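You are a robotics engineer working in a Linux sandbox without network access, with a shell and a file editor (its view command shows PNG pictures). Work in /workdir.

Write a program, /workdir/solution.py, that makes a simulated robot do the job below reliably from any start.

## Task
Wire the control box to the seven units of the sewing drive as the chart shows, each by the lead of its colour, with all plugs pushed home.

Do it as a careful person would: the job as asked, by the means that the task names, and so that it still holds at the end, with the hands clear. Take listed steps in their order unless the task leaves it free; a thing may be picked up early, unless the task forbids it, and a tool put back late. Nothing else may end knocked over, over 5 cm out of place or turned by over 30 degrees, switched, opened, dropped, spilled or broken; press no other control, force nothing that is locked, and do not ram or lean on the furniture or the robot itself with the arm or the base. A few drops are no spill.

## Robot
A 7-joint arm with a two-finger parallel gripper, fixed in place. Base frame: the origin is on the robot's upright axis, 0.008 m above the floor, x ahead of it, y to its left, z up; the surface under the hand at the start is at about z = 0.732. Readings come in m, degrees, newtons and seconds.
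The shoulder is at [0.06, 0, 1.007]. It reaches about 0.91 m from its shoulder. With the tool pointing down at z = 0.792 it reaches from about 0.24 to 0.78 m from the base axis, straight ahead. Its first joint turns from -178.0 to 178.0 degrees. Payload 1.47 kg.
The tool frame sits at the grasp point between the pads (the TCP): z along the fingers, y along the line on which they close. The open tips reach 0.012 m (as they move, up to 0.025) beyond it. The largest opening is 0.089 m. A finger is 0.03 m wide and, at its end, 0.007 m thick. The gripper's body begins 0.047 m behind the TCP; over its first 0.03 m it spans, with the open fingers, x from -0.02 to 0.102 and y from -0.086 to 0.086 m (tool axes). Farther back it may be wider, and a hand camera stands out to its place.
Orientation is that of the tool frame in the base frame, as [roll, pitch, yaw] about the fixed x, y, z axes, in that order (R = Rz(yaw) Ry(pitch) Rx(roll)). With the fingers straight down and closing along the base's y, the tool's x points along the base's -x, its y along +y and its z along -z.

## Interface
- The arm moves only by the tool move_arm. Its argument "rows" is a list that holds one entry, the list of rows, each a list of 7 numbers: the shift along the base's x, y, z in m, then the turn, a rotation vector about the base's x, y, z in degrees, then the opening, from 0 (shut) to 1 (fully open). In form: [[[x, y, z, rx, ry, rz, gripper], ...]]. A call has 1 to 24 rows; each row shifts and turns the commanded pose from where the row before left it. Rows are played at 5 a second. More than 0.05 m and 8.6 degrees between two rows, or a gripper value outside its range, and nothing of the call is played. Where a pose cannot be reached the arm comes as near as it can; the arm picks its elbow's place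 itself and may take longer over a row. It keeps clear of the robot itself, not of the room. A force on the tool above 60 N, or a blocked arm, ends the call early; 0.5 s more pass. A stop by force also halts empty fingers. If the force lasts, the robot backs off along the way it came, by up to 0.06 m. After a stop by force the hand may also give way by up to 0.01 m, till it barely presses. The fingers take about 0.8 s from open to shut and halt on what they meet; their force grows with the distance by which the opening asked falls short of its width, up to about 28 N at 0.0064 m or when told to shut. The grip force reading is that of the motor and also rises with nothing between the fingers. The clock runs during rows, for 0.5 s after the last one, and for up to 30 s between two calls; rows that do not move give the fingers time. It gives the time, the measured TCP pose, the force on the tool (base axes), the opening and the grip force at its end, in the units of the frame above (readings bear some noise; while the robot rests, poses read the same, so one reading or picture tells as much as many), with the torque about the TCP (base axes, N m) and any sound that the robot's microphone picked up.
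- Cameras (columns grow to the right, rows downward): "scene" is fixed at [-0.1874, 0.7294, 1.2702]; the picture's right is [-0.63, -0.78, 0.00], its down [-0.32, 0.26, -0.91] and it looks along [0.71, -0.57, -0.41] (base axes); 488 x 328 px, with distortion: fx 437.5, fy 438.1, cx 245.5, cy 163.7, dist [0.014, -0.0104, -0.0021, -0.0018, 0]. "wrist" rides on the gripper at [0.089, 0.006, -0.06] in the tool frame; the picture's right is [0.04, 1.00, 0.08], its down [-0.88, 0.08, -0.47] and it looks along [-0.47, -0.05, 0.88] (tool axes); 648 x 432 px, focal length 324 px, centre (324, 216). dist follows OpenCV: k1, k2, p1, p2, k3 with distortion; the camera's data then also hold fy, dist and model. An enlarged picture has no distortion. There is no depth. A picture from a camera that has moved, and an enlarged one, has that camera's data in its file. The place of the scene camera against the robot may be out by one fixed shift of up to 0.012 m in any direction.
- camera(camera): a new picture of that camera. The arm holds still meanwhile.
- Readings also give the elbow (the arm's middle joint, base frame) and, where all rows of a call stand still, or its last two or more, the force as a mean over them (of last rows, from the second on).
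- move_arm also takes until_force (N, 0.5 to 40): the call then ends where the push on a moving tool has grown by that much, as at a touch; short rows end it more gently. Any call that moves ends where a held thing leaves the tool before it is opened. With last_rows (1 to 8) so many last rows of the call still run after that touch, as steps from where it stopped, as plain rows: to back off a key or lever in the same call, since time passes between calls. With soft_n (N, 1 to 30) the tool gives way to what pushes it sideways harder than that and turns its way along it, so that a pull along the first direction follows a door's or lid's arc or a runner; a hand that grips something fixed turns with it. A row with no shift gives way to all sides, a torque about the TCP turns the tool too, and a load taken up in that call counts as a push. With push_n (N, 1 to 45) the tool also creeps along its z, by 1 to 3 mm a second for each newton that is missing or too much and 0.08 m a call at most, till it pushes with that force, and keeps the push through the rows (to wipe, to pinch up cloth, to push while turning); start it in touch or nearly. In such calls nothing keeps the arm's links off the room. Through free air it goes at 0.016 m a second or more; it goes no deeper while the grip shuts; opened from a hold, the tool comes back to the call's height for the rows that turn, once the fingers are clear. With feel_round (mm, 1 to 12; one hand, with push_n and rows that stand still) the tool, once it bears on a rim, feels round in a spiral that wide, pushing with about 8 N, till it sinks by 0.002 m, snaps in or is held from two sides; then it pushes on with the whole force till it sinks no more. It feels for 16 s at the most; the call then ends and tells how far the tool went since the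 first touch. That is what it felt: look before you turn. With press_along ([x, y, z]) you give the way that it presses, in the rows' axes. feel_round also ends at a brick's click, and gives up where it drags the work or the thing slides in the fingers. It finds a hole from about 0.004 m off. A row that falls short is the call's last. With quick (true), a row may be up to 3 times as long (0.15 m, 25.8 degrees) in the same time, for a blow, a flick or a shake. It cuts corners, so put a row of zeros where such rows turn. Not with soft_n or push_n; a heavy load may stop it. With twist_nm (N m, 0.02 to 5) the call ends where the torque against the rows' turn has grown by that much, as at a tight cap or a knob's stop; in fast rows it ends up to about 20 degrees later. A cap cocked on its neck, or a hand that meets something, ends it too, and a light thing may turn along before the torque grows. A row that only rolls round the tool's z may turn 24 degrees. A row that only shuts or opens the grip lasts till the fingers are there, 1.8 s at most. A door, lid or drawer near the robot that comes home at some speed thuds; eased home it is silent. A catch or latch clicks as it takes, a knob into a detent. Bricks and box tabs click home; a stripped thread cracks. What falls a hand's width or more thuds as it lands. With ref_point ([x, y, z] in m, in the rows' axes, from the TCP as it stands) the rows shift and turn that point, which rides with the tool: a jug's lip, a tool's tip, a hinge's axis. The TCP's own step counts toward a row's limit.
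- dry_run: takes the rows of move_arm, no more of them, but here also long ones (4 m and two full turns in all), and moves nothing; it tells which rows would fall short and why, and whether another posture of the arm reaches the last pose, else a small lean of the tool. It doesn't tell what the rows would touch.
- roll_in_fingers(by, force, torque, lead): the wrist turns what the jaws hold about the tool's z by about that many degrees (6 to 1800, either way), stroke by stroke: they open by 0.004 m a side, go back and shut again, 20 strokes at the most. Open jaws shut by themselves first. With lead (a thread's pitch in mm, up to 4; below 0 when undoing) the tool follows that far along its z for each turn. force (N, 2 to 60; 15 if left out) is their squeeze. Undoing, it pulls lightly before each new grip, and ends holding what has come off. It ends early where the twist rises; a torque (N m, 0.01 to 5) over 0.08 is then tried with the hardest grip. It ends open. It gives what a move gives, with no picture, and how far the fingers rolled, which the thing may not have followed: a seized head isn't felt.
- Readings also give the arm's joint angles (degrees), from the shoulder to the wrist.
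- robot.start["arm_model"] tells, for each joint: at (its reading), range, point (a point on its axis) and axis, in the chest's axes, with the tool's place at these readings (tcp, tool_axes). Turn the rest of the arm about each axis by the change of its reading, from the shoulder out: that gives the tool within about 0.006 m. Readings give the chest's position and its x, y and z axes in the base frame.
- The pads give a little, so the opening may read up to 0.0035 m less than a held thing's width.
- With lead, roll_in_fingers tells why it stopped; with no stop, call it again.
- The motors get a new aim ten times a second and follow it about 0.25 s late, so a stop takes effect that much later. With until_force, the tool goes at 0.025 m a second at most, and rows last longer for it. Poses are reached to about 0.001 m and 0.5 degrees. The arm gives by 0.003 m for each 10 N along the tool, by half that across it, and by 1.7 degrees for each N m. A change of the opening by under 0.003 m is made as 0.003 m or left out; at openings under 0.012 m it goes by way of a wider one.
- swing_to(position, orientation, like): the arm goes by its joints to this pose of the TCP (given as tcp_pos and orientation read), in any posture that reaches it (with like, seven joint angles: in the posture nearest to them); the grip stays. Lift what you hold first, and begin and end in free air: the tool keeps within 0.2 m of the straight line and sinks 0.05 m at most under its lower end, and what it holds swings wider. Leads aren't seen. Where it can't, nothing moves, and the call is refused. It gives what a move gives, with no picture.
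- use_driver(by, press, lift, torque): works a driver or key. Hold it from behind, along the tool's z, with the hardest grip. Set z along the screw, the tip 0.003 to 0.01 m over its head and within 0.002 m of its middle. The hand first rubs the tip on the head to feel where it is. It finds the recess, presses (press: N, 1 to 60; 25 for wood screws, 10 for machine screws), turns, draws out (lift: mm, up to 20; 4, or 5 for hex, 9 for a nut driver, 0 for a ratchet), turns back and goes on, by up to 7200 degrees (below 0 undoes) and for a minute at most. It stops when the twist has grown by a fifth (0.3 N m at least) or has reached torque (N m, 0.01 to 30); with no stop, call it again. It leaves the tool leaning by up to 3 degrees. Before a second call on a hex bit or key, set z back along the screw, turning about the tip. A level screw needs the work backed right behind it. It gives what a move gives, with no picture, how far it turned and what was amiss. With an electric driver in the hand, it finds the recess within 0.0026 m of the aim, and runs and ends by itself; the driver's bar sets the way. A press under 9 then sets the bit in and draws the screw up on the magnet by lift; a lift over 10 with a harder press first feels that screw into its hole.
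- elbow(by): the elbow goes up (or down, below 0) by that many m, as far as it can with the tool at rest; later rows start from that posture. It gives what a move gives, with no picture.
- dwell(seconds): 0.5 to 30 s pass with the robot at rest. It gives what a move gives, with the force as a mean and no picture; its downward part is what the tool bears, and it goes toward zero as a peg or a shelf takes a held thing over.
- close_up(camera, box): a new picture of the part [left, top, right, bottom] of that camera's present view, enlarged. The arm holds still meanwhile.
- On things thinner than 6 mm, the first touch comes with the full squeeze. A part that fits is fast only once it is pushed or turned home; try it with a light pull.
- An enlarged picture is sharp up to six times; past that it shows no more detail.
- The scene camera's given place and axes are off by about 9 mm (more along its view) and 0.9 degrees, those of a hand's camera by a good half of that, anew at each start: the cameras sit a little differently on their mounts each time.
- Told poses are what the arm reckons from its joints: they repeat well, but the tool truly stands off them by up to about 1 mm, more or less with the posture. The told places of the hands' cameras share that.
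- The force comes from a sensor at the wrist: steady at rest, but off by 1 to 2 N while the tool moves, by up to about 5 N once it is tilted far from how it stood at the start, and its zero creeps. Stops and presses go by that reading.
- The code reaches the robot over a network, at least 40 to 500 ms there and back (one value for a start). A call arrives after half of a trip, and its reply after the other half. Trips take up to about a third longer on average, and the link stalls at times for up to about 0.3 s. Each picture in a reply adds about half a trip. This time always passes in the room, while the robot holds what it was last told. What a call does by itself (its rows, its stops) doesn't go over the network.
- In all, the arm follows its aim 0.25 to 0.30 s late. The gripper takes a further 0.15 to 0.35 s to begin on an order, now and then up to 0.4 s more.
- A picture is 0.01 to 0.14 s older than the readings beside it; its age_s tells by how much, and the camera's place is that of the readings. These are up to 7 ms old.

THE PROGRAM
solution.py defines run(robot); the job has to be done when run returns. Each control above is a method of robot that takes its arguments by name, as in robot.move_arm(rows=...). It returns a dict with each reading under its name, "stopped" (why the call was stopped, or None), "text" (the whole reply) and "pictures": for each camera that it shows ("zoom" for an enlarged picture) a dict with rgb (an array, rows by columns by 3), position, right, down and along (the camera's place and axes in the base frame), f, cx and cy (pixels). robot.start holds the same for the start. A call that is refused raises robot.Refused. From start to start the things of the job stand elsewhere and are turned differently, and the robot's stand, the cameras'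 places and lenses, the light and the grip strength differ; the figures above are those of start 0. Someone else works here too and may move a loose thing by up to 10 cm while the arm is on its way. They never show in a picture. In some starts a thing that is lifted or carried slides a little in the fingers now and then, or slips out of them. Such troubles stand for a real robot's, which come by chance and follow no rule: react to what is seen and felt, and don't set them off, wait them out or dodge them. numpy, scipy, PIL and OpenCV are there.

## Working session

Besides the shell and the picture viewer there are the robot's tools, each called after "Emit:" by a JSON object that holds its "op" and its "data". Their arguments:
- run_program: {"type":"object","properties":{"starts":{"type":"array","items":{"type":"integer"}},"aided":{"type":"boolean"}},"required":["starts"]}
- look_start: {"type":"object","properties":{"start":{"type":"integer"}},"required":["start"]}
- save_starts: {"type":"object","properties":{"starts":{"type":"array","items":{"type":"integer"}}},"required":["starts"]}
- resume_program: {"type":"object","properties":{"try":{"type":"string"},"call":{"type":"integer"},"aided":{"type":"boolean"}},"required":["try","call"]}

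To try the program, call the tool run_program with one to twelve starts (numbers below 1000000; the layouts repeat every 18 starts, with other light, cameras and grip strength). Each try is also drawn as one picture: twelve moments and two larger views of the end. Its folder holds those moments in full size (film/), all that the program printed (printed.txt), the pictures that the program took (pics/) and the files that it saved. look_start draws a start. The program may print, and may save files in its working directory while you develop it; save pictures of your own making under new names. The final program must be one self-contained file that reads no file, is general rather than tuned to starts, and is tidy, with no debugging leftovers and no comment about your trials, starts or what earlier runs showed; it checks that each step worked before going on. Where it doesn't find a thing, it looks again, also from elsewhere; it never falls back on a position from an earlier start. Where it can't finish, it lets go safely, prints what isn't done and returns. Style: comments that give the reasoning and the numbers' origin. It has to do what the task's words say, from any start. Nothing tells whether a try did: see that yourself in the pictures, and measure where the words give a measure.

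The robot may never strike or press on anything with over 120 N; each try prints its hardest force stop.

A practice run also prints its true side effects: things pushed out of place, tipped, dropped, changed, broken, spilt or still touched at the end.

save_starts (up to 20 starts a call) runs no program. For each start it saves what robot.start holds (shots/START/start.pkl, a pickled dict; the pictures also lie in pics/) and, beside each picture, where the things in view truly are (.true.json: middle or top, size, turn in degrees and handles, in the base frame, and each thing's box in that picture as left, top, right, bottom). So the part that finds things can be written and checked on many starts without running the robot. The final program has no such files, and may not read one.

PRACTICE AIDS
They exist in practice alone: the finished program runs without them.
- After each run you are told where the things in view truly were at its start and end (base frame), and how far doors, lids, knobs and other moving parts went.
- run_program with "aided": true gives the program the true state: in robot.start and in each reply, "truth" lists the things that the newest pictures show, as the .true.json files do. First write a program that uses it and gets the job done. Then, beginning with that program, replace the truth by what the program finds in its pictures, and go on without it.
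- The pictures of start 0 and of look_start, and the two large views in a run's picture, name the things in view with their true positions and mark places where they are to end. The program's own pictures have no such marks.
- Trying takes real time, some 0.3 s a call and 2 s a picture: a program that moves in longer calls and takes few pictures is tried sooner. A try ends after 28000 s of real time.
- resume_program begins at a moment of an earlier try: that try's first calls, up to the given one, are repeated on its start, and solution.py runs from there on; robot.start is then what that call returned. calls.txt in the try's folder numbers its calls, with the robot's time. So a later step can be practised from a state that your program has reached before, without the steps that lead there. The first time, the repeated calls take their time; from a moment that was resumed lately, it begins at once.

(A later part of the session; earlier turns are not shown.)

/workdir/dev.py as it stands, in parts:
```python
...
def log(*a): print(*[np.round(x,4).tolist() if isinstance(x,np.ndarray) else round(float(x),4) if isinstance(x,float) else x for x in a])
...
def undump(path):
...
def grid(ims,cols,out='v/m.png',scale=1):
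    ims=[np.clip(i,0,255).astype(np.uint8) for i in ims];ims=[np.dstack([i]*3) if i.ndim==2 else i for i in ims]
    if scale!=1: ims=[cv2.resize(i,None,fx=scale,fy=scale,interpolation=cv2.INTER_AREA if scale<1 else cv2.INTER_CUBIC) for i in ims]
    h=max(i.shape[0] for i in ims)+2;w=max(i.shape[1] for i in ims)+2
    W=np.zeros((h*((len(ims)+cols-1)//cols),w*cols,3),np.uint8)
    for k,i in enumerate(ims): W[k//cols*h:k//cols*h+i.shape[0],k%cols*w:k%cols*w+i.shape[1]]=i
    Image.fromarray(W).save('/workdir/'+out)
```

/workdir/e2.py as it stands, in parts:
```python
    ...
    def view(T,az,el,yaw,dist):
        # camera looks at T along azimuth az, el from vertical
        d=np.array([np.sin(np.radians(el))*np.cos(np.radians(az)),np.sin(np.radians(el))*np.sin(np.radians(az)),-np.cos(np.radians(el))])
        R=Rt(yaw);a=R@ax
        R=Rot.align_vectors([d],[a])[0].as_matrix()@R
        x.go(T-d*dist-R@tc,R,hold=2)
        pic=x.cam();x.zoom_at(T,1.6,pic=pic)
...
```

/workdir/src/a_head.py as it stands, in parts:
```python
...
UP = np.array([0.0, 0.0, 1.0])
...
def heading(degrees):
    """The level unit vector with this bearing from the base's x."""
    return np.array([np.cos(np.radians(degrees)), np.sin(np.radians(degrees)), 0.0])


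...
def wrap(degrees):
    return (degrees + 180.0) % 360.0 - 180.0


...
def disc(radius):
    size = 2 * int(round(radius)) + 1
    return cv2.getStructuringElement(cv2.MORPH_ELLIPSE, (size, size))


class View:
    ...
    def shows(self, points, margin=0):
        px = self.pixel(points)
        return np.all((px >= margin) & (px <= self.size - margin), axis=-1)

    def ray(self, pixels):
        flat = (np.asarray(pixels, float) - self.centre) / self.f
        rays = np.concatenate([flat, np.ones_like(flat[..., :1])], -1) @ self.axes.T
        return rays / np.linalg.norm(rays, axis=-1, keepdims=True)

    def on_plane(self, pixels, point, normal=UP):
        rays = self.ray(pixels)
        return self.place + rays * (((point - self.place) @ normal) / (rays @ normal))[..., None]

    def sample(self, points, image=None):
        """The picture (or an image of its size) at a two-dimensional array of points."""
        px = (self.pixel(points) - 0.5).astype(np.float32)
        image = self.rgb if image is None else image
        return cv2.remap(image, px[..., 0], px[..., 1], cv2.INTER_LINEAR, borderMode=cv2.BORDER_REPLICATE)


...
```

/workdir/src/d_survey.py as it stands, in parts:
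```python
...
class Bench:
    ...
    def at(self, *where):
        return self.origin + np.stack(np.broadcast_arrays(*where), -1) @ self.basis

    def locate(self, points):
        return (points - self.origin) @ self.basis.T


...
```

View /workdir/v/m.png

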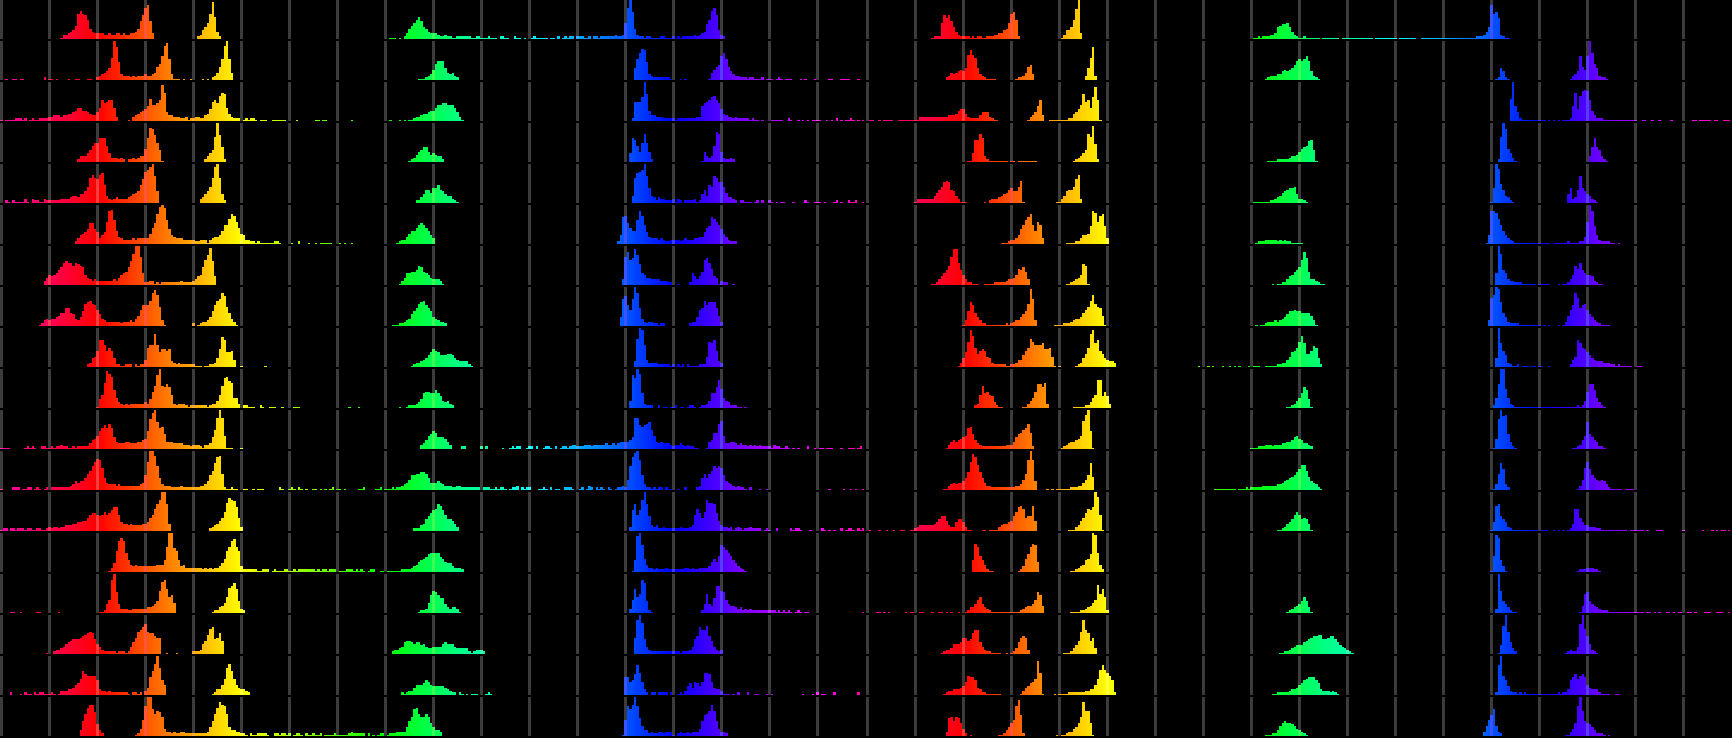

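```bash
cd /workdir && cat > src/e_leads.py <<'E'


# The leads' hues in a picture divided by the bench's colour, which takes out the camera's colour cast.
HUES = {"red": 0.0, "orange": 24.0, "yellow": 52.0, "green": 140.0, "blue": 225.0, "purple": 257.0}
# A plug's body: length, width, height; then the length of its pin.
BODIES = {"flat": (0.0255, 0.014, 0.012, 0.012), "jack": (0.028, 0.0115, 0.0115, 0.014), "barrel": (0.028, 0.0115, 0.0115, 0.0095)}


class Plug:
    """A plug that lies loose: the middle of its body, and the bearing that its pin points to."""

    def __init__(self, colour, kind, middle, pointing, score):
        self.colour, self.kind, self.middle, self.pointing, self.score = colour, kind, middle, pointing, score
        self.ahead, self.across = heading(pointing), heading(pointing + 90)
        self.length, self.width, self.height, self.pin = BODIES[kind]


class Palette:
    """What the colours look like in this room."""

    def __init__(self, bench, views):
        self.hues, self.grey = dict(HUES), 0.0
        tints = [self.tint(view, bench)[0] for view in views]
        face = bench.at(np.linspace(-0.1, 0.1, 30)[None], 0, np.array([[0.015], [0.025]]))
        samples = np.concatenate([view.sample(face, np.dstack([t.real, t.imag]))[view.shows(face, 2)] for view, t in zip(views, tints)])
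        self.grey = complex(*np.median(samples, 0))
        vivid = np.concatenate([t[(np.abs(t) > 0.55) & self.tint(view, bench)[2]] for view, t in zip(views, tints)])
        hues = np.degrees(np.angle(vivid))
        for _ in range(4):
            nearest = self.nearest(hues)
            for k, (name, hue) in enumerate(self.hues.items()):
                if np.sum(nearest == k) > 50:
                    self.hues[name] = hue + float(np.median(wrap(hues[nearest == k] - hue)))

    def nearest(self, hues):
        table = np.abs(wrap(np.arange(360.0)[:, None] - list(self.hues.values()))).argmin(1)
        return table[np.round(hues).astype(int) % 360]

    @staticmethod
    def tint(view, bench):
        """Saturation and hue as one complex number, the picture divided by the bench's colour, and where the bench is."""
        pixels = np.stack(np.meshgrid(*(np.arange(n) + 0.5 for n in view.size)), -1)
        left, out, _ = np.moveaxis(bench.locate(view.on_plane(pixels, bench.origin)), -1, 0)
        rgb = cv2.GaussianBlur(view.rgb.astype(np.float32), (0, 0), 0.7) + 1.0
        top = (out > 0) & (out < bench.depth) & (np.abs(left) < 0.6) & (view.ray(pixels)[..., 2] < 0)
        usual = np.percentile(rgb[top].max(1), 70) if top.any() else 255.0
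        top &= rgb.max(2) > 0.4 * usual   # the fingers are black
        scaled = rgb / (np.median(rgb[top], 0) if top.any() else usual)
        hue, saturation, value = np.moveaxis(cv2.cvtColor(scaled.astype(np.float32), cv2.COLOR_RGB2HSV), -1, 0)
        return (saturation * np.clip(value / 0.15 - 1.6, 0, 1) * np.exp(1j * np.radians(hue))).astype(np.complex64), scaled, top


class Scene:
    """A picture of the bench, sorted into one map for each lead's colour."""

    def __init__(self, view, bench, palette):
        self.view, self.bench = view, bench
        self.scale = view.f / np.linalg.norm(view.on_plane(view.size / 2, bench.origin) - view.place)   # pixels a metre
        tint, scaled, self.top = palette.tint(view, bench)
        # Gloss, metal and the grey housings all lie between the bench's colour and grey.
        paler = np.clip((tint * np.conj(palette.grey)).real / max(abs(palette.grey) ** 2, 1e-6), 0, 1) * palette.grey
        vivid = np.clip((np.abs(tint - paler) - 0.13) / 0.22, 0, 1).astype(np.float32)
        nearest = palette.nearest(np.degrees(np.angle(tint)))
        self.maps = {name: vivid * (nearest == k) for k, name in enumerate(palette.hues)}
        self.dark = (scaled.max(2) < 0.36).astype(np.float32)
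        # White stands out best in blue. It is judged against the bench close by, which has glare and shadows.
        light = np.log(scaled[..., 2]).astype(np.float32)
        shrink = min(1.0, 500 / self.scale)
        small = cv2.resize(np.where(vivid > 0.2, 0.0, light), None, fx=shrink, fy=shrink, interpolation=cv2.INTER_AREA)
        ground = cv2.medianBlur(np.clip(small * 100 + 150, 0, 255).astype(np.uint8), 21).astype(np.float32)
        ground = cv2.resize(cv2.GaussianBlur(ground, (0, 0), 2), tuple(view.size), interpolation=cv2.INTER_LINEAR)
        self.maps["white"] = np.clip((light - (ground - 150) / 100) / 0.2, -0.6, 2.0) * (1 - vivid) - 0.3 * vivid

    def fit(self, colour, kind, middle, pointings, alongs, asides):
        """The pose, of all those given, at which a plug's outline lies best on the edges of the colour."""
        length, width, height, _ = BODIES[kind]
        turn_by, along, aside = (a.ravel() for a in np.meshgrid(np.radians(pointings), alongs, asides, indexing="ij"))
        ahead = np.stack([np.cos(turn_by), np.sin(turn_by), 0 * turn_by], 1)
        across = np.cross(UP, ahead)
        middles = middle + along[:, None] * ahead + aside[:, None] * across
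        # Seen aslant, the body covers more of the bench.
        slant = (middle - self.view.place) / (self.view.place - middle)[2]
        half_length = length / 2 + 0.4 * height * np.abs(ahead @ slant)
        half_width = width / 2 + height / 2 * np.abs(across @ slant) if kind == "flat" else width / 2 * np.hypot(1, across @ slant)
        # Outline points: shares of the half length and width, metres to add to them, the outward normal.
        outline = [(x, y, 0, 0, 0, y) for x in np.linspace(-0.8, 0.8, 6) for y in (-1, 1)]
        outline += [(x, y * 0.75, 0, 0, x, 0) for x in (-1, 1, 1) for y in (-1, 1)]
        outline += [(-1, 0, -back, y * half, 0, y) for back, half in ((0.003, 0.0034), (0.007, 0.0028), (0.012, 0.0023)) for y in (-1, 1)]
        x, y, more_x, more_y, normal_x, normal_y = np.array(outline).T
        x, y = x * half_length[:, None] + more_x, y * half_width[:, None] + more_y
        gap = max(0.0008, 1.3 / self.scale)
        inner, outer = (self.view.sample(middles[:, None] + (x + way * gap * normal_x)[..., None] * ahead[:, None]
                                         + (y + way * gap * normal_y)[..., None] * across[:, None], self.maps[colour]) for way in (-1, 1))
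        step = inner - outer
        scores = (1.25 * step / np.sqrt(0.56 + step ** 2)).mean(1)
        best = scores.argmax()
        return Plug(colour, kind, middles[best], float(np.degrees(turn_by[best])), float(scores[best]))

    def plugs(self, colour, kind):
        """The plugs of a colour that lie on the bench, the plainest first."""
        # Blurred by 3.5 mm, a body keeps nine tenths of its colour and a cord less than half.
        blurred = cv2.GaussianBlur(np.minimum(self.maps[colour], 1.0), (0, 0), 0.0035 * self.scale)
        peaks = (blurred == cv2.dilate(blurred, np.ones((int(0.008 * self.scale) | 1,) * 2))) & (blurred > (0.2 if colour == "white" else 0.5))
        rows, columns = np.nonzero(peaks)
        places = self.view.on_plane(np.stack([columns, rows], 1) + 0.5, self.bench.at(0, 0, 0.006))
        left, out, _ = self.bench.locate(places).T
        usable = np.flatnonzero((out > 0) & (out < self.bench.depth + 0.012) & (np.abs(left) < 0.62))
        found, tried = [], []
        for k in usable[np.argsort(-blurred[rows, columns][usable])]:
            if len(tried) < 30 and all(np.linalg.norm(places[k] - other) > 0.008 for other in tried):
                tried.append(places[k])
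                plug = self.fit(colour, kind, places[k], np.arange(0, 360, 10), np.linspace(-0.009, 0.009, 7), np.linspace(-0.002, 0.002, 5))
                if plug.score > 0.25:
                    for fine in (1.0, 0.4):
                        steps = np.linspace(-fine, fine, 7)
                        plug = self.fit(colour, kind, plug.middle, plug.pointing + 6 * steps, 0.002 * steps, 0.0008 * steps)
                    found.append(plug)
        kept = []
        for plug in sorted(found, key=lambda plug: -plug.score):
            if self.view.shows(plug.middle, 0.014 * self.scale) and all(np.linalg.norm(plug.middle - other.middle) > 0.016 for other in kept):
                kept.append(plug)
        return kept
E
cat > t10.py <<'E'
exec(open('dev.py').read())
K=dict(blue='flat',purple='flat',green='jack',yellow='jack',red='barrel',white='barrel',orange='barrel')
for s in range(18):
    V,b,fix,P,C=undump(f'data/{s}/over.pkl');b.depth=.33
    t0=time.time()
    pal=Palette(b,V);S=[Scene(v,b,pal) for v in V];t1=time.time()
    line=f'{s} {abs(pal.grey):.2f} '
    for c in K:
        F=sorted([p for sc in S for p in sc.plugs(c,K[c])],key=lambda p:-p.score);kept=[]
        for p in F:
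            if all(np.linalg.norm(p.middle-q.middle)>.02 for q in kept): kept.append(p)
        line+=c[0]+':'+' '.join('%d'%(p.score*100) for p in kept[:3])
        for t in P:
            if t['name'].startswith(c):
                p=min(kept[:2],key=lambda p:np.linalg.norm(p.middle[:2]-t['centre'][:2]))
                if np.linalg.norm(p.middle[:2]-t['centre'][:2])>.008 or abs(wrap(p.pointing-t['yaw']-90))>10: line+='!!'
        line+=' | '
    print(line,round(t1-t0,1),round(time.time()-t1,1))
E
python t10.py
```

```text
0 0.16 b:97 96 38 | p:99 98 | g:97 97 49 | y:94 81 56 | r:96 96 55 | w:114 106 77 | o:95 90 59 |  0.7 1.2
1 0.12 b:98 93 | p:99 90 39 | g:95 92 42 | y:94 90 57 | r:97 97 55 | w:91 89 82 | o:98 96 59 |  0.6 1.1
2 0.22 b:99 95 | p:96 88 | g:97 96 48 | y:93 91 57 | r:98 95 54 | w:114 112 83 | o:98 87 53 |  0.6 1.1
3 0.14 b:98 97 | p:98 97 | g:97 95 46 | y:94 83 55 | r:96 94 53 | w:107 98 84 | o:88 86 57 |  0.6 1.1
4 0.15 b:98 91 40 | p:98 96 | g:96 95 | y:89 85 55 | r:97 95 56 | w:103 100 86 | o:96 95 58 |  0.6 1.0
5 0.10 b:98 92 54 | p:98 97 48 | g:96 92 51 | y:95 76 58 | r:95 92 55 | w:109 106 90 | o:93 91 58 |  0.6 1.3
6 0.19 b:96 85 | p:91 64 | g:96 86 39 | y:93 92 57 | r:96 94 55 | w:109 109 97 | o:95 95 57 |  0.6 0.9
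7 0.17 b:99 97 | p:98 95 | g:97 95 50 | y:96 90 56 | r:98 97 54 | w:107 100 84!! | o:97 91 56 |  0.6 1.0
8 0.18 b:97 88 38 | p:97 91 | g:91 90 53 | y:83 83 54 | r:97 94 50 | w:112 110 91 | o:95 93 56 |  0.6 1.1
9 0.11 b:98 98 37 | p:98 94 45 | g:97 96 53 | y:94 77 58 | r:95 94 59 | w:115 114 87 | o:90 87 69 |  0.5 1.1
10 0.13 b:97 94 49 | p:95 95 36 | g:96 95 56 | y:95 76 56 | r:96 90 56 | w:111 109 82 | o:92 85 58 |  0.6 1.0
11 0.15 b:98 90 42 | p:95 90 | g:95 93 56 | y:92 91 58 | r:97 97 55 | w:100 89 88!! | o:97 95 59 |  0.5 1.1
12 0.21 b:97 92 | p:92 88 | g:97 96 55 | y:96 87 55 | r:94 94 57 | w:110 107 86 | o:96 95 54 |  0.6 1.2
13 0.12 b:97 96 43 | p:98 97 44 | g:98 96 50 | y:81 78 57 | r:97 96 57 | w:113 109 84 | o:96 88 56 |  0.6 1.3
14 0.14 b:98 97 | p:98 94 39 | g:96 91 51 | y:95 84 57 | r:95 94 55 | w:107 103 88 | o:94 90 53 |  0.6 1.1
15 0.23 b:99 95 47 | p:98 80 | g:97 94 50 | y:86 63 58 | r:96 96 58 | w:117 116 91 | o:96 82 57 |  0.6 1.0
16 0.17 b:99 94 43 | p:99 90 | g:94 91 | y:95 93 54 | r:97 96 53 | w:113 95 93!! | o:96 94 51 |  0.6 0.9
17 0.14 b:99 97 42 | p:98 98 40 | g:96 93 55 | y:89 84 58 | r:97 96 52 | w:111 108 89 | o:96 90 57 |  0.6 1.2
```

```bash
cd /workdir && cat > t11.py <<'E'
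exec(open('dev.py').read())
ims=[]
c=sys.argv[1];kind=sys.argv[2]
for s in range(18):
    V,b,fix,P,C=undump(f'data/{s}/over.pkl');b.depth=.33
    pal=Palette(b,V);S=[Scene(v,b,pal) for v in V]
    F=sorted([(p,sc) for sc in S for p in sc.plugs(c,kind)],key=lambda p:-p[0].score);kept=[]
    for p,sc in F:
        if all(np.linalg.norm(p.middle-q.middle)>.02 for q,_ in kept): kept.append((p,sc))
    for p,sc in (kept+kept)[1:4]:
        a=np.arange(-.04,.04,.0005);y=np.arange(.02,-.02,-.0005);G=p.middle+a[None,:,None]*p.ahead+y[:,None,None]*p.across
        im=np.hstack([sc.view.sample(G),np.dstack([np.clip(sc.view.sample(G,sc.maps[c])*100+80,0,255).astype(np.uint8)]*3)])
        cv2.putText(im,'%d %d'%(s,p.score*100),(2,12),0,.4,(255,0,0),1);ims.append(im)
grid(ims,6,scale=.95)
E
python t11.py white barrel
```

```text
(no output)
```

View /workdir/v/m.png

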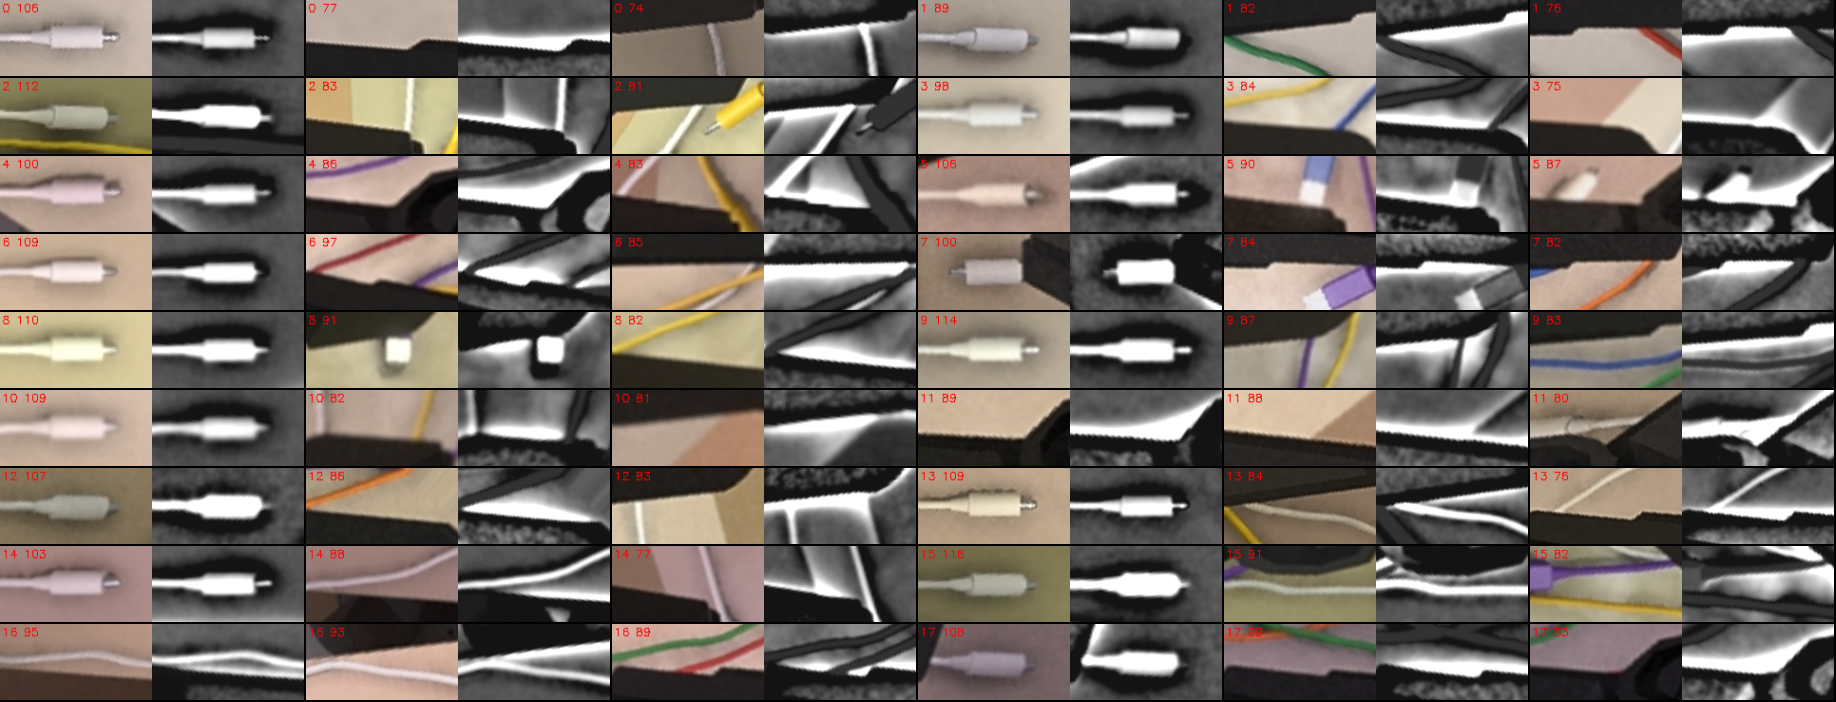

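```bash
cd /workdir && python - <<'E'
p='src/e_leads.py';s=open(p).read()
a=s.index("        self.dark = ");b=s.index("    def fit(")
s=s[:a]+'''        self.hidden = cv2.dilate((scaled.max(2) < 0.36).astype(np.float32), disc(2))
        # White stands out best in blue. It is judged against the bench close by, which has glare and shadows.
        light = np.log(scaled[..., 2]).astype(np.float32)
        bare = cv2.erode((self.top & (vivid < 0.2)).astype(np.float32), disc(2))
        small, weight = (cv2.resize(image, None, fx=500 / self.scale, fy=500 / self.scale, interpolation=cv2.INTER_AREA) for image in (light * bare, bare))
        round_about = cv2.GaussianBlur(small, (0, 0), 8) / (cv2.GaussianBlur(weight, (0, 0), 8) + 1e-4)
        ground = cv2.medianBlur(np.clip((small + (1 - weight) * round_about) * 100 + 150, 0, 255).astype(np.uint8), 21)
        ground = cv2.resize(cv2.GaussianBlur(ground.astype(np.float32), (0, 0), 2), tuple(view.size)) / 100 - 1.5
        self.maps["white"] = np.clip((light - ground) / 0.2, -0.6, 2.0) * (1 - vivid) * (1 - self.hidden)

'''+s[b:]
s=s.replace('''            if self.view.shows(plug.middle, 0.014 * self.scale) and all(''','''            spine = plug.middle + np.linspace(-0.022, 0.012, 12)[None, :, None] * plug.ahead
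            whole = self.view.shows(spine, 0.006 * self.scale).all() and self.view.sample(spine, self.hidden).mean() < 0.1
            if whole and all(''')
open(p,'w').write(s)
E
python t10.py; python t11.py white barrel
```

```text
0 0.16 b:97 96 38 | p:99 98 | g:97 97 49 | y:94 81 55 | r:96 96 55 | w:114 106 62 | o:95 90 59 |  0.8 1.3
1 0.12 b:98 93 | p:99 90 | g:95 92 42 | y:94 90 57 | r:97 97 55 | w:91 89 64 | o:98 96 57 |  0.7 1.1
2 0.22 b:99 95 | p:96 88 | g:97 96 48 | y:93 91 57 | r:98 95 54 | w:114 111 66 | o:98 87 53 |  0.7 1.3
3 0.14 b:98 97 | p:98 97 | g:97 95 46 | y:94 83 55 | r:96 94 53 | w:108 98 65 | o:88 86 57 |  0.7 1.1
4 0.15 b:98 91 40 | p:98 96 | g:96 95 | y:89 85 55 | r:97 95 56 | w:100 95 73 | o:96 95 58 |  0.7 1.0
5 0.10 b:98 92 54 | p:98 97 48 | g:96 92 51 | y:95 76 58 | r:95 92 55 | w:109 106 67 | o:93 91 58 |  0.7 1.4
6 0.19 b:96 85 | p:91 64 | g:96 86 39 | y:93 92 57 | r:96 94 55 | w:109 109 72 | o:95 95 57 |  0.7 1.0
7 0.17 b:99 97 | p:98 95 | g:97 95 50 | y:96 90 56 | r:98 97 54 | w:107 95 66!! | o:97 91 56 |  0.7 1.1
8 0.18 b:97 88 38 | p:97 91 | g:91 90 53 | y:83 83 54 | r:97 94 50 | w:112 110 68 | o:95 93 56 |  0.6 1.0
9 0.11 b:98 98 37 | p:98 94 44 | g:97 96 53 | y:94 77 58 | r:95 94 59 | w:115 114 65 | o:90 87 69 |  0.6 1.2
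10 0.13 b:97 94 49 | p:95 95 36 | g:96 95 56 | y:95 76 56 | r:96 90 56 | w:109 109 65 | o:92 85 58 |  0.6 1.1
11 0.15 b:98 90 42 | p:95 90 | g:95 93 56 | y:92 91 58 | r:97 97 55 | w:100 68 66 | o:97 95 59 |  0.6 1.0
12 0.21 b:97 92 | p:92 88 | g:97 96 55 | y:96 87 55 | r:94 94 57 | w:110 108 62 | o:96 95 54 |  0.6 1.1
13 0.12 b:97 96 43 | p:98 97 44 | g:98 96 50 | y:81 78 57 | r:97 96 57 | w:112 109 60 | o:96 88 56 |  0.6 1.2
14 0.14 b:98 97 | p:98 94 39 | g:96 91 51 | y:95 84 57 | r:95 94 55 | w:106 103 60 | o:94 90 53 |  0.6 1.1
15 0.23 b:99 95 47 | p:98 80 | g:97 94 50 | y:86 63 58 | r:96 96 58 | w:117 116 83 | o:96 82 57 |  0.6 1.1
16 0.17 b:99 94 43 | p:99 90 | g:94 91 | y:95 93 54 | r:97 96 53 | w:114 68 61!! | o:96 94 51 |  0.6 0.8
17 0.14 b:99 97 42 | p:98 98 40 | g:96 93 55 | y:89 84 58 | r:97 96 52 | w:111 109 82 | o:96 90 57 |  0.6 1.2
```

View /workdir/v/m.png

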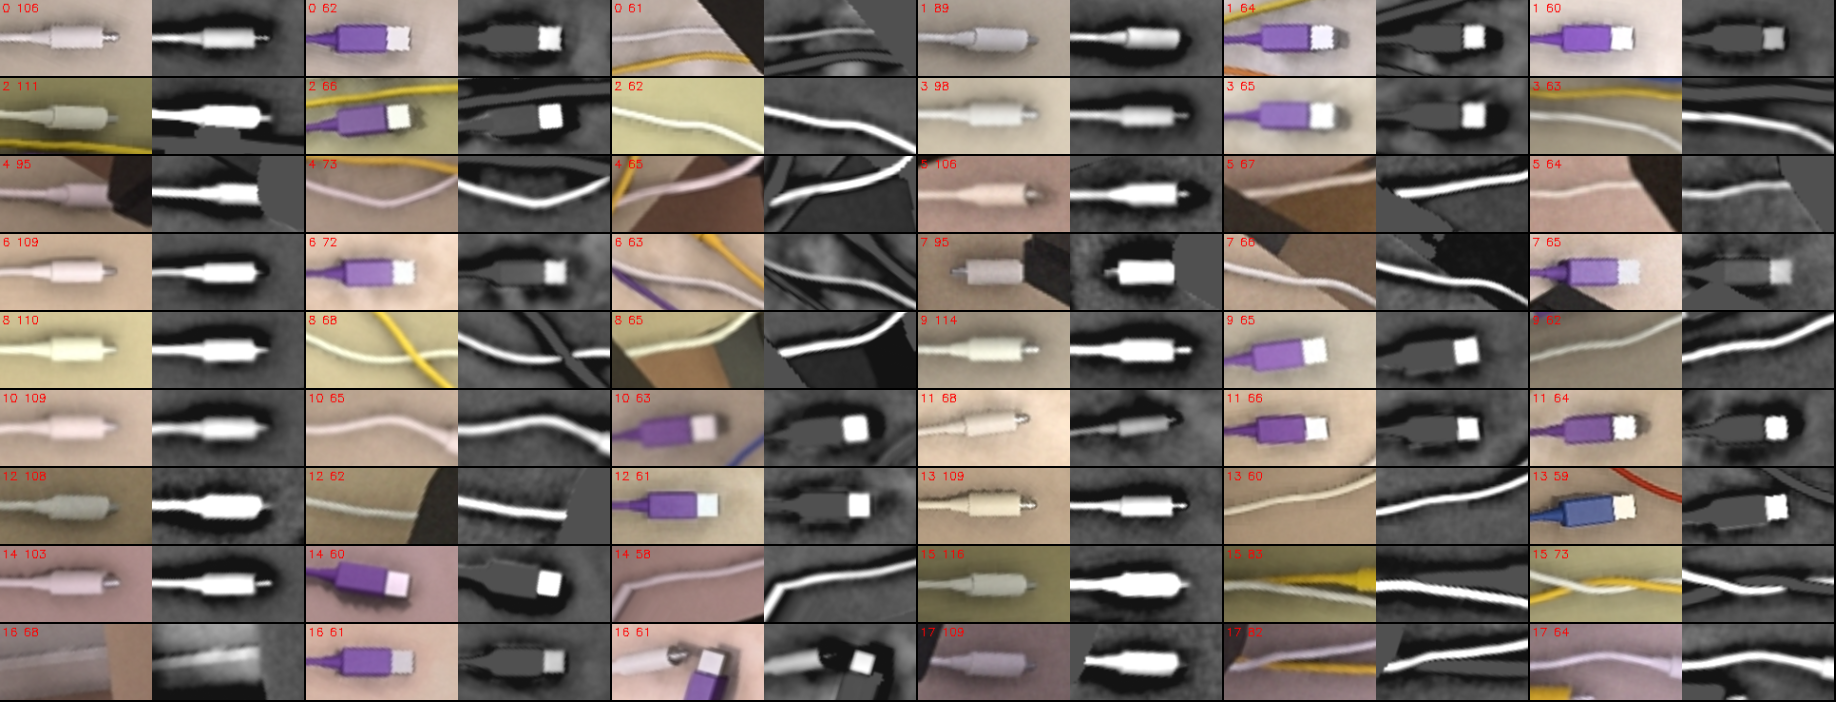

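```bash
cd /workdir && python - <<'E'
p='src/e_leads.py';s=open(p).read()
s=s.replace('''        self.hidden = cv2.dilate((scaled.max(2) < 0.36).astype(np.float32), disc(2))
''','''        self.vivid = vivid
        self.hidden = cv2.dilate(cv2.morphologyEx((scaled.max(2) < 0.36).astype(np.float32), cv2.MORPH_OPEN, disc(0.004 * self.scale)), disc(2))
''')
s=s.replace('''        step = inner - outer
        scores = (1.25 * step / np.sqrt(0.56 + step ** 2)).mean(1)
''','''        steps = 1.25 * (inner - outer) / np.sqrt(0.56 + (inner - outer) ** 2)
        # A cord can match one flank, but not both.
        scores = steps.mean(1) - 0.4 * np.abs(steps[:, 0:12:2].mean(1) - steps[:, 1:12:2].mean(1))
        if colour == "white":
            scores -= self.view.sample(middles[:, None] + np.linspace(-0.01, 0.01, 5)[:, None] * ahead[:, None], self.vivid).mean(1)
''')
s=s.replace('''        peaks = (blurred == cv2.dilate(blurred, np.ones((int(0.008 * self.scale) | 1,) * 2))) & (blurred > (0.2 if colour == "white" else 0.5))
''','''        if colour == "white":   # in glare it is no lighter than the bench, only lighter than its own shadow
            blurred = 1.2 * blurred - cv2.GaussianBlur(blurred, (0, 0), 0.005 * self.scale) + 0.42 - self.vivid
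        peaks = (blurred == cv2.dilate(blurred, np.ones((int(0.008 * self.scale) | 1,) * 2))) & (blurred > 0.5)
''')
s=s.replace("np.linspace(-0.022, 0.012, 12)","np.linspace(-0.022, 0.018, 12)").replace("self.view.sample(spine, self.hidden).mean() < 0.1","self.view.sample(spine, self.hidden).max() < 0.5").replace("len(tried) < 30","len(tried) < 40")
open(p,'w').write(s)
E
python t10.py; cat > t12.py <<'E'
exec(open('dev.py').read())
K=dict(blue='flat',purple='flat',green='jack',yellow='jack',red='barrel',white='barrel',orange='barrel')
for s in range(18):
    V,b,fix,P,C=undump(f'data/{s}/over.pkl');b.depth=.33
    pal=Palette(b,V);line=f'{s} ';t0=time.time()
    for t,v in C:
        c=t['name'].split()[0];F=Scene(v,b,pal).plugs(c,K[c])
        if not F: line+=c[0]+' NONE | ';continue
        p=F[0];e=np.array(t['centre'])-p.middle
        line+='%s %d/%d a%.1f l%.1f y%.0f | '%(c[0],p.score*100,F[1].score*100 if len(F)>1 else 0,e@p.ahead*1e3,e@p.across*1e3,wrap(p.pointing-t['yaw']-90))
    print(line,round(time.time()-t0,1))
E
python t12.py
```

```text
0 0.16 b:97 96 | p:99 98 | g:97 97 | y:94 80 44 | r:96 96 37 | w:113 106 56 | o:95 90 40 |  0.7 1.2
1 0.12 b:98 93 | p:99 90 | g:94 92 35 | y:94 89 45 | r:97 97 39 | w:90 88 56 | o:97 95 48 |  0.6 1.1
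2 0.22 b:99 94 | p:96 88 | g:97 96 36 | y:92 90 46 | r:98 95 38 | w:113 112 52 | o:97 86 41 |  0.6 1.1
3 0.14 b:98 97 | p:98 97 | g:96 95 | y:94 82 46 | r:96 94 36 | w:107 97 47 | o:87 86 46 |  0.6 1.1
4 0.15 b:98 91 | p:98 96 | g:96 95 | y:88 84 49 | r:97 94 41 | w:100 57 46!! | o:96 95 51 |  0.6 1.1
5 0.10 b:98 92 29 | p:98 97 28 | g:96 91 29 | y:95 75 46 | r:95 92 47 | w:109 105 50 | o:93 90 48 |  0.6 1.4
6 0.19 b:96 84 | p:91 62 | g:95 86 | y:93 92 36 | r:96 94 38 | w:109 108 67 | o:95 94 43 |  0.6 0.9
7 0.17 b:99 97 | p:98 95 | g:97 95 | y:96 89 43 | r:98 96 29 | w:106 78 48 | o:97 91 45 |  0.6 1.0
8 0.18 b:96 87 30 | p:96 91 | g:91 89 40 | y:83 83 37 | r:97 94 28 | w:112 110 58 | o:94 92 38 |  0.6 1.0
9 0.11 b:98 98 39 | p:98 94 | g:97 96 40 | y:94 75 44 | r:95 94 41 | w:114 113 53 | o:89 87 46 |  0.6 1.2
10 0.13 b:97 94 35 | p:95 95 26 | g:96 95 28 | y:95 75 50 | r:96 89 45 | w:109 109 51 | o:92 85 46 |  0.6 1.2
11 0.15 b:98 88 31 | p:94 90 | g:94 93 39 | y:92 91 45 | r:97 97 41 | w:98 58 52!! | o:96 95 47 |  0.6 1.3
12 0.21 b:96 92 | p:92 88 | g:97 96 43 | y:96 86 45 | r:94 94 47 | w:110 107 52 | o:96 94 43 |  0.6 1.3
13 0.12 b:97 96 | p:98 96 | g:98 96 40 | y:81 76 37 | r:97 96 43 | w:112 108 47 | o:95 87 42 |  0.6 1.2
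14 0.14 b:98 96 | p:98 94 29 | g:96 91 38 | y:95 73 39 | r:95 94 39 | w:105 102 53 | o:93 89 29 |  0.6 1.1
15 0.23 b:99 95 | p:98 79 | g:97 94 | y:86 61 51 | r:96 96 43 | w:117 116 67 | o:96 82 44 |  0.6 1.2
16 0.17 b:99 94 | p:98 89 | g:94 91 | y:95 93 41 | r:97 96 34 | w:114 57 55 | o:96 93 35 |  0.6 1.0
17 0.14 b:99 97 | p:98 98 29 | g:96 93 40 | y:89 83 43 | r:97 95 35 | w:111 109 53 | o:96 90 51 |  0.7 1.3
0 b 90/0 a3.8 l0.2 y0 | y 94/0 a2.9 l0.2 y1 | g 91/0 a2.9 l0.7 y0 | w 70/34 a3.4 l-0.2 y1 | w 100/0 a1.8 l0.3 y0 |  0.7
1 g 88/0 a3.6 l-0.3 y0 | w 73/0 a-0.5 l-2.1 y1 | r 89/0 a2.1 l-0.8 y1 | w 83/0 a-0.7 l1.2 y0 | r 90/0 a1.4 l0.7 y-1 |  0.8
2 y 91/0 a3.4 l0.3 y0 | w 92/34 a4.2 l-0.5 y0 | r 93/0 a1.6 l-0.5 y-0 | y 94/0 a3.1 l1.3 y0 | w 109/0 a1.6 l1.7 y-1 |  0.8
3 b 88/0 a5.0 l-0.7 y1 | w 78/33 a4.8 l-1.1 y1 | g 90/0 a3.7 l-0.8 y1 | r 94/0 a1.0 l-0.6 y1 | w 92/0 a1.8 l0.6 y-0 |  0.7
4 r 95/0 a0.5 l0.3 y-1 | g 91/0 a2.9 l0.1 y-0 | w 84/0 a3.2 l-0.6 y1 | b 97/0 a4.1 l-0.3 y0 | w 97/0 a1.5 l0.0 y0 |  0.7
5 y 93/0 a3.8 l1.2 y1 | b 90/0 a5.3 l1.4 y0 | w 89/0 a4.2 l1.0 y-0 | b 91/0 a3.7 l-1.0 y0 |  0.6
6 w 77/26 a5.6 l-0.5 y-0 | b 68/0 a-3.6 l-0.8 y179 | g 81/0 a3.3 l-0.2 y-0 | r 89/0 a1.3 l0.5 y1 | w 84/0 a-0.2 l1.6 y-0 |  0.7
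7 b 89/0 a5.6 l1.6 y0 | g 91/0 a5.0 l1.3 y-1 | w 95/39 a2.9 l1.3 y3 | b 90/0 a3.2 l0.2 y-1 | w 101/0 a0.9 l1.8 y-2 |  0.8
8 y 91/0 a2.8 l-0.1 y-1 | w 83/0 a-0.9 l0.3 y-1 | r 91/0 a1.6 l0.2 y0 | g 89/0 a3.1 l-0.8 y0 | w 104/0 a1.5 l-0.1 y-0 |  0.8
9 w 106/0 a1.2 l0.4 y1 | b 90/0 a3.7 l-0.0 y-0 | o 98/0 a0.9 l0.2 y0 | w 89/0 a3.1 l-0.8 y1 | b 95/0 a3.6 l0.2 y0 |  0.9
10 b 66/0 a-2.7 l-0.6 y179 | y 99/0 a2.2 l0.7 y0 | r 56/0 a-4.4 l0.7 y-0 | w 81/0 a4.1 l0.4 y-0 | w 104/28 a0.6 l-0.2 y0 |  0.7
11 g 71/0 a1.3 l0.4 y-1 | r 83/0 a1.2 l0.6 y-1 | w 49/0 a5.6 l-0.3 y-1 | g 66/0 a-0.5 l-0.6 y-1 | w 83/0 a-0.8 l0.0 y-1 |  0.9
12 y 90/0 a3.5 l0.2 y1 | r 90/0 a2.3 l1.7 y0 | w 73/0 a4.2 l1.2 y0 | g 82/0 a3.7 l0.1 y1 | w 103/0 a2.5 l-0.8 y-0 |  0.8
13 b 90/0 a4.0 l1.8 y-0 | y 91/0 a2.7 l2.1 y0 | w 83/0 a0.3 l-0.2 y0 | r 93/0 a-0.6 l0.6 y-1 | w 103/0 a0.1 l0.7 y-0 |  0.7
14 w 81/0 a3.4 l1.1 y0 | r 92/0 a1.6 l0.3 y1 | y 62/0 a-1.5 l-0.0 y0 | b 91/0 a3.4 l-0.6 y0 | w 104/0 a0.9 l-0.6 y0 |  0.7
15 w 108/0 a2.1 l-0.3 y0 | r 90/0 a2.0 l-0.6 y0 | w 86/0 a4.0 l-0.5 y-0 | r 69/0 a-2.0 l-0.5 y1 | g 81/0 a3.9 l0.4 y-0 |  0.9
16 w 96/0 a0.5 l-0.7 y-1 | y 92/0 a3.5 l-1.5 y-1 | w 62/41 a-1.9 l1.7 y1 | r 91/0 a1.1 l1.6 y1 | g 89/0 a2.2 l1.5 y0 |  0.8
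17 b 67/0 a-3.8 l-1.2 y177 | g 86/0 a4.2 l0.7 y-1 | w 82/0 a4.8 l1.0 y0 | w 103/28 a1.6 l-0.7 y0 | r 93/0 a1.1 l-0.7 y1 |  0.7
```

```bash
cd /workdir && ls && wc -l src/*.py
```

```text
ba0.py
cal0.npy
data
dev.py
e1.py
e2.py
e3.py
e4.py
e5.py
e6.py
e7.py
e8.py
kin.py
mk.sh
mont.py
pics
runs
shots
solution.py
src
start0
t1.py
t10.py
t11.py
t12.py
t2.py
t3.py
t4.py
t5.py
t6.py
t7.py
t8.py
t9.py
t_rough.py
util.py
v
xlib.py
   92 src/a_head.py
  151 src/b_arm.py
   53 src/c_marks.py
  203 src/d_survey.py
  131 src/e_leads.py
   16 src/z_dev.py
  646 total
```

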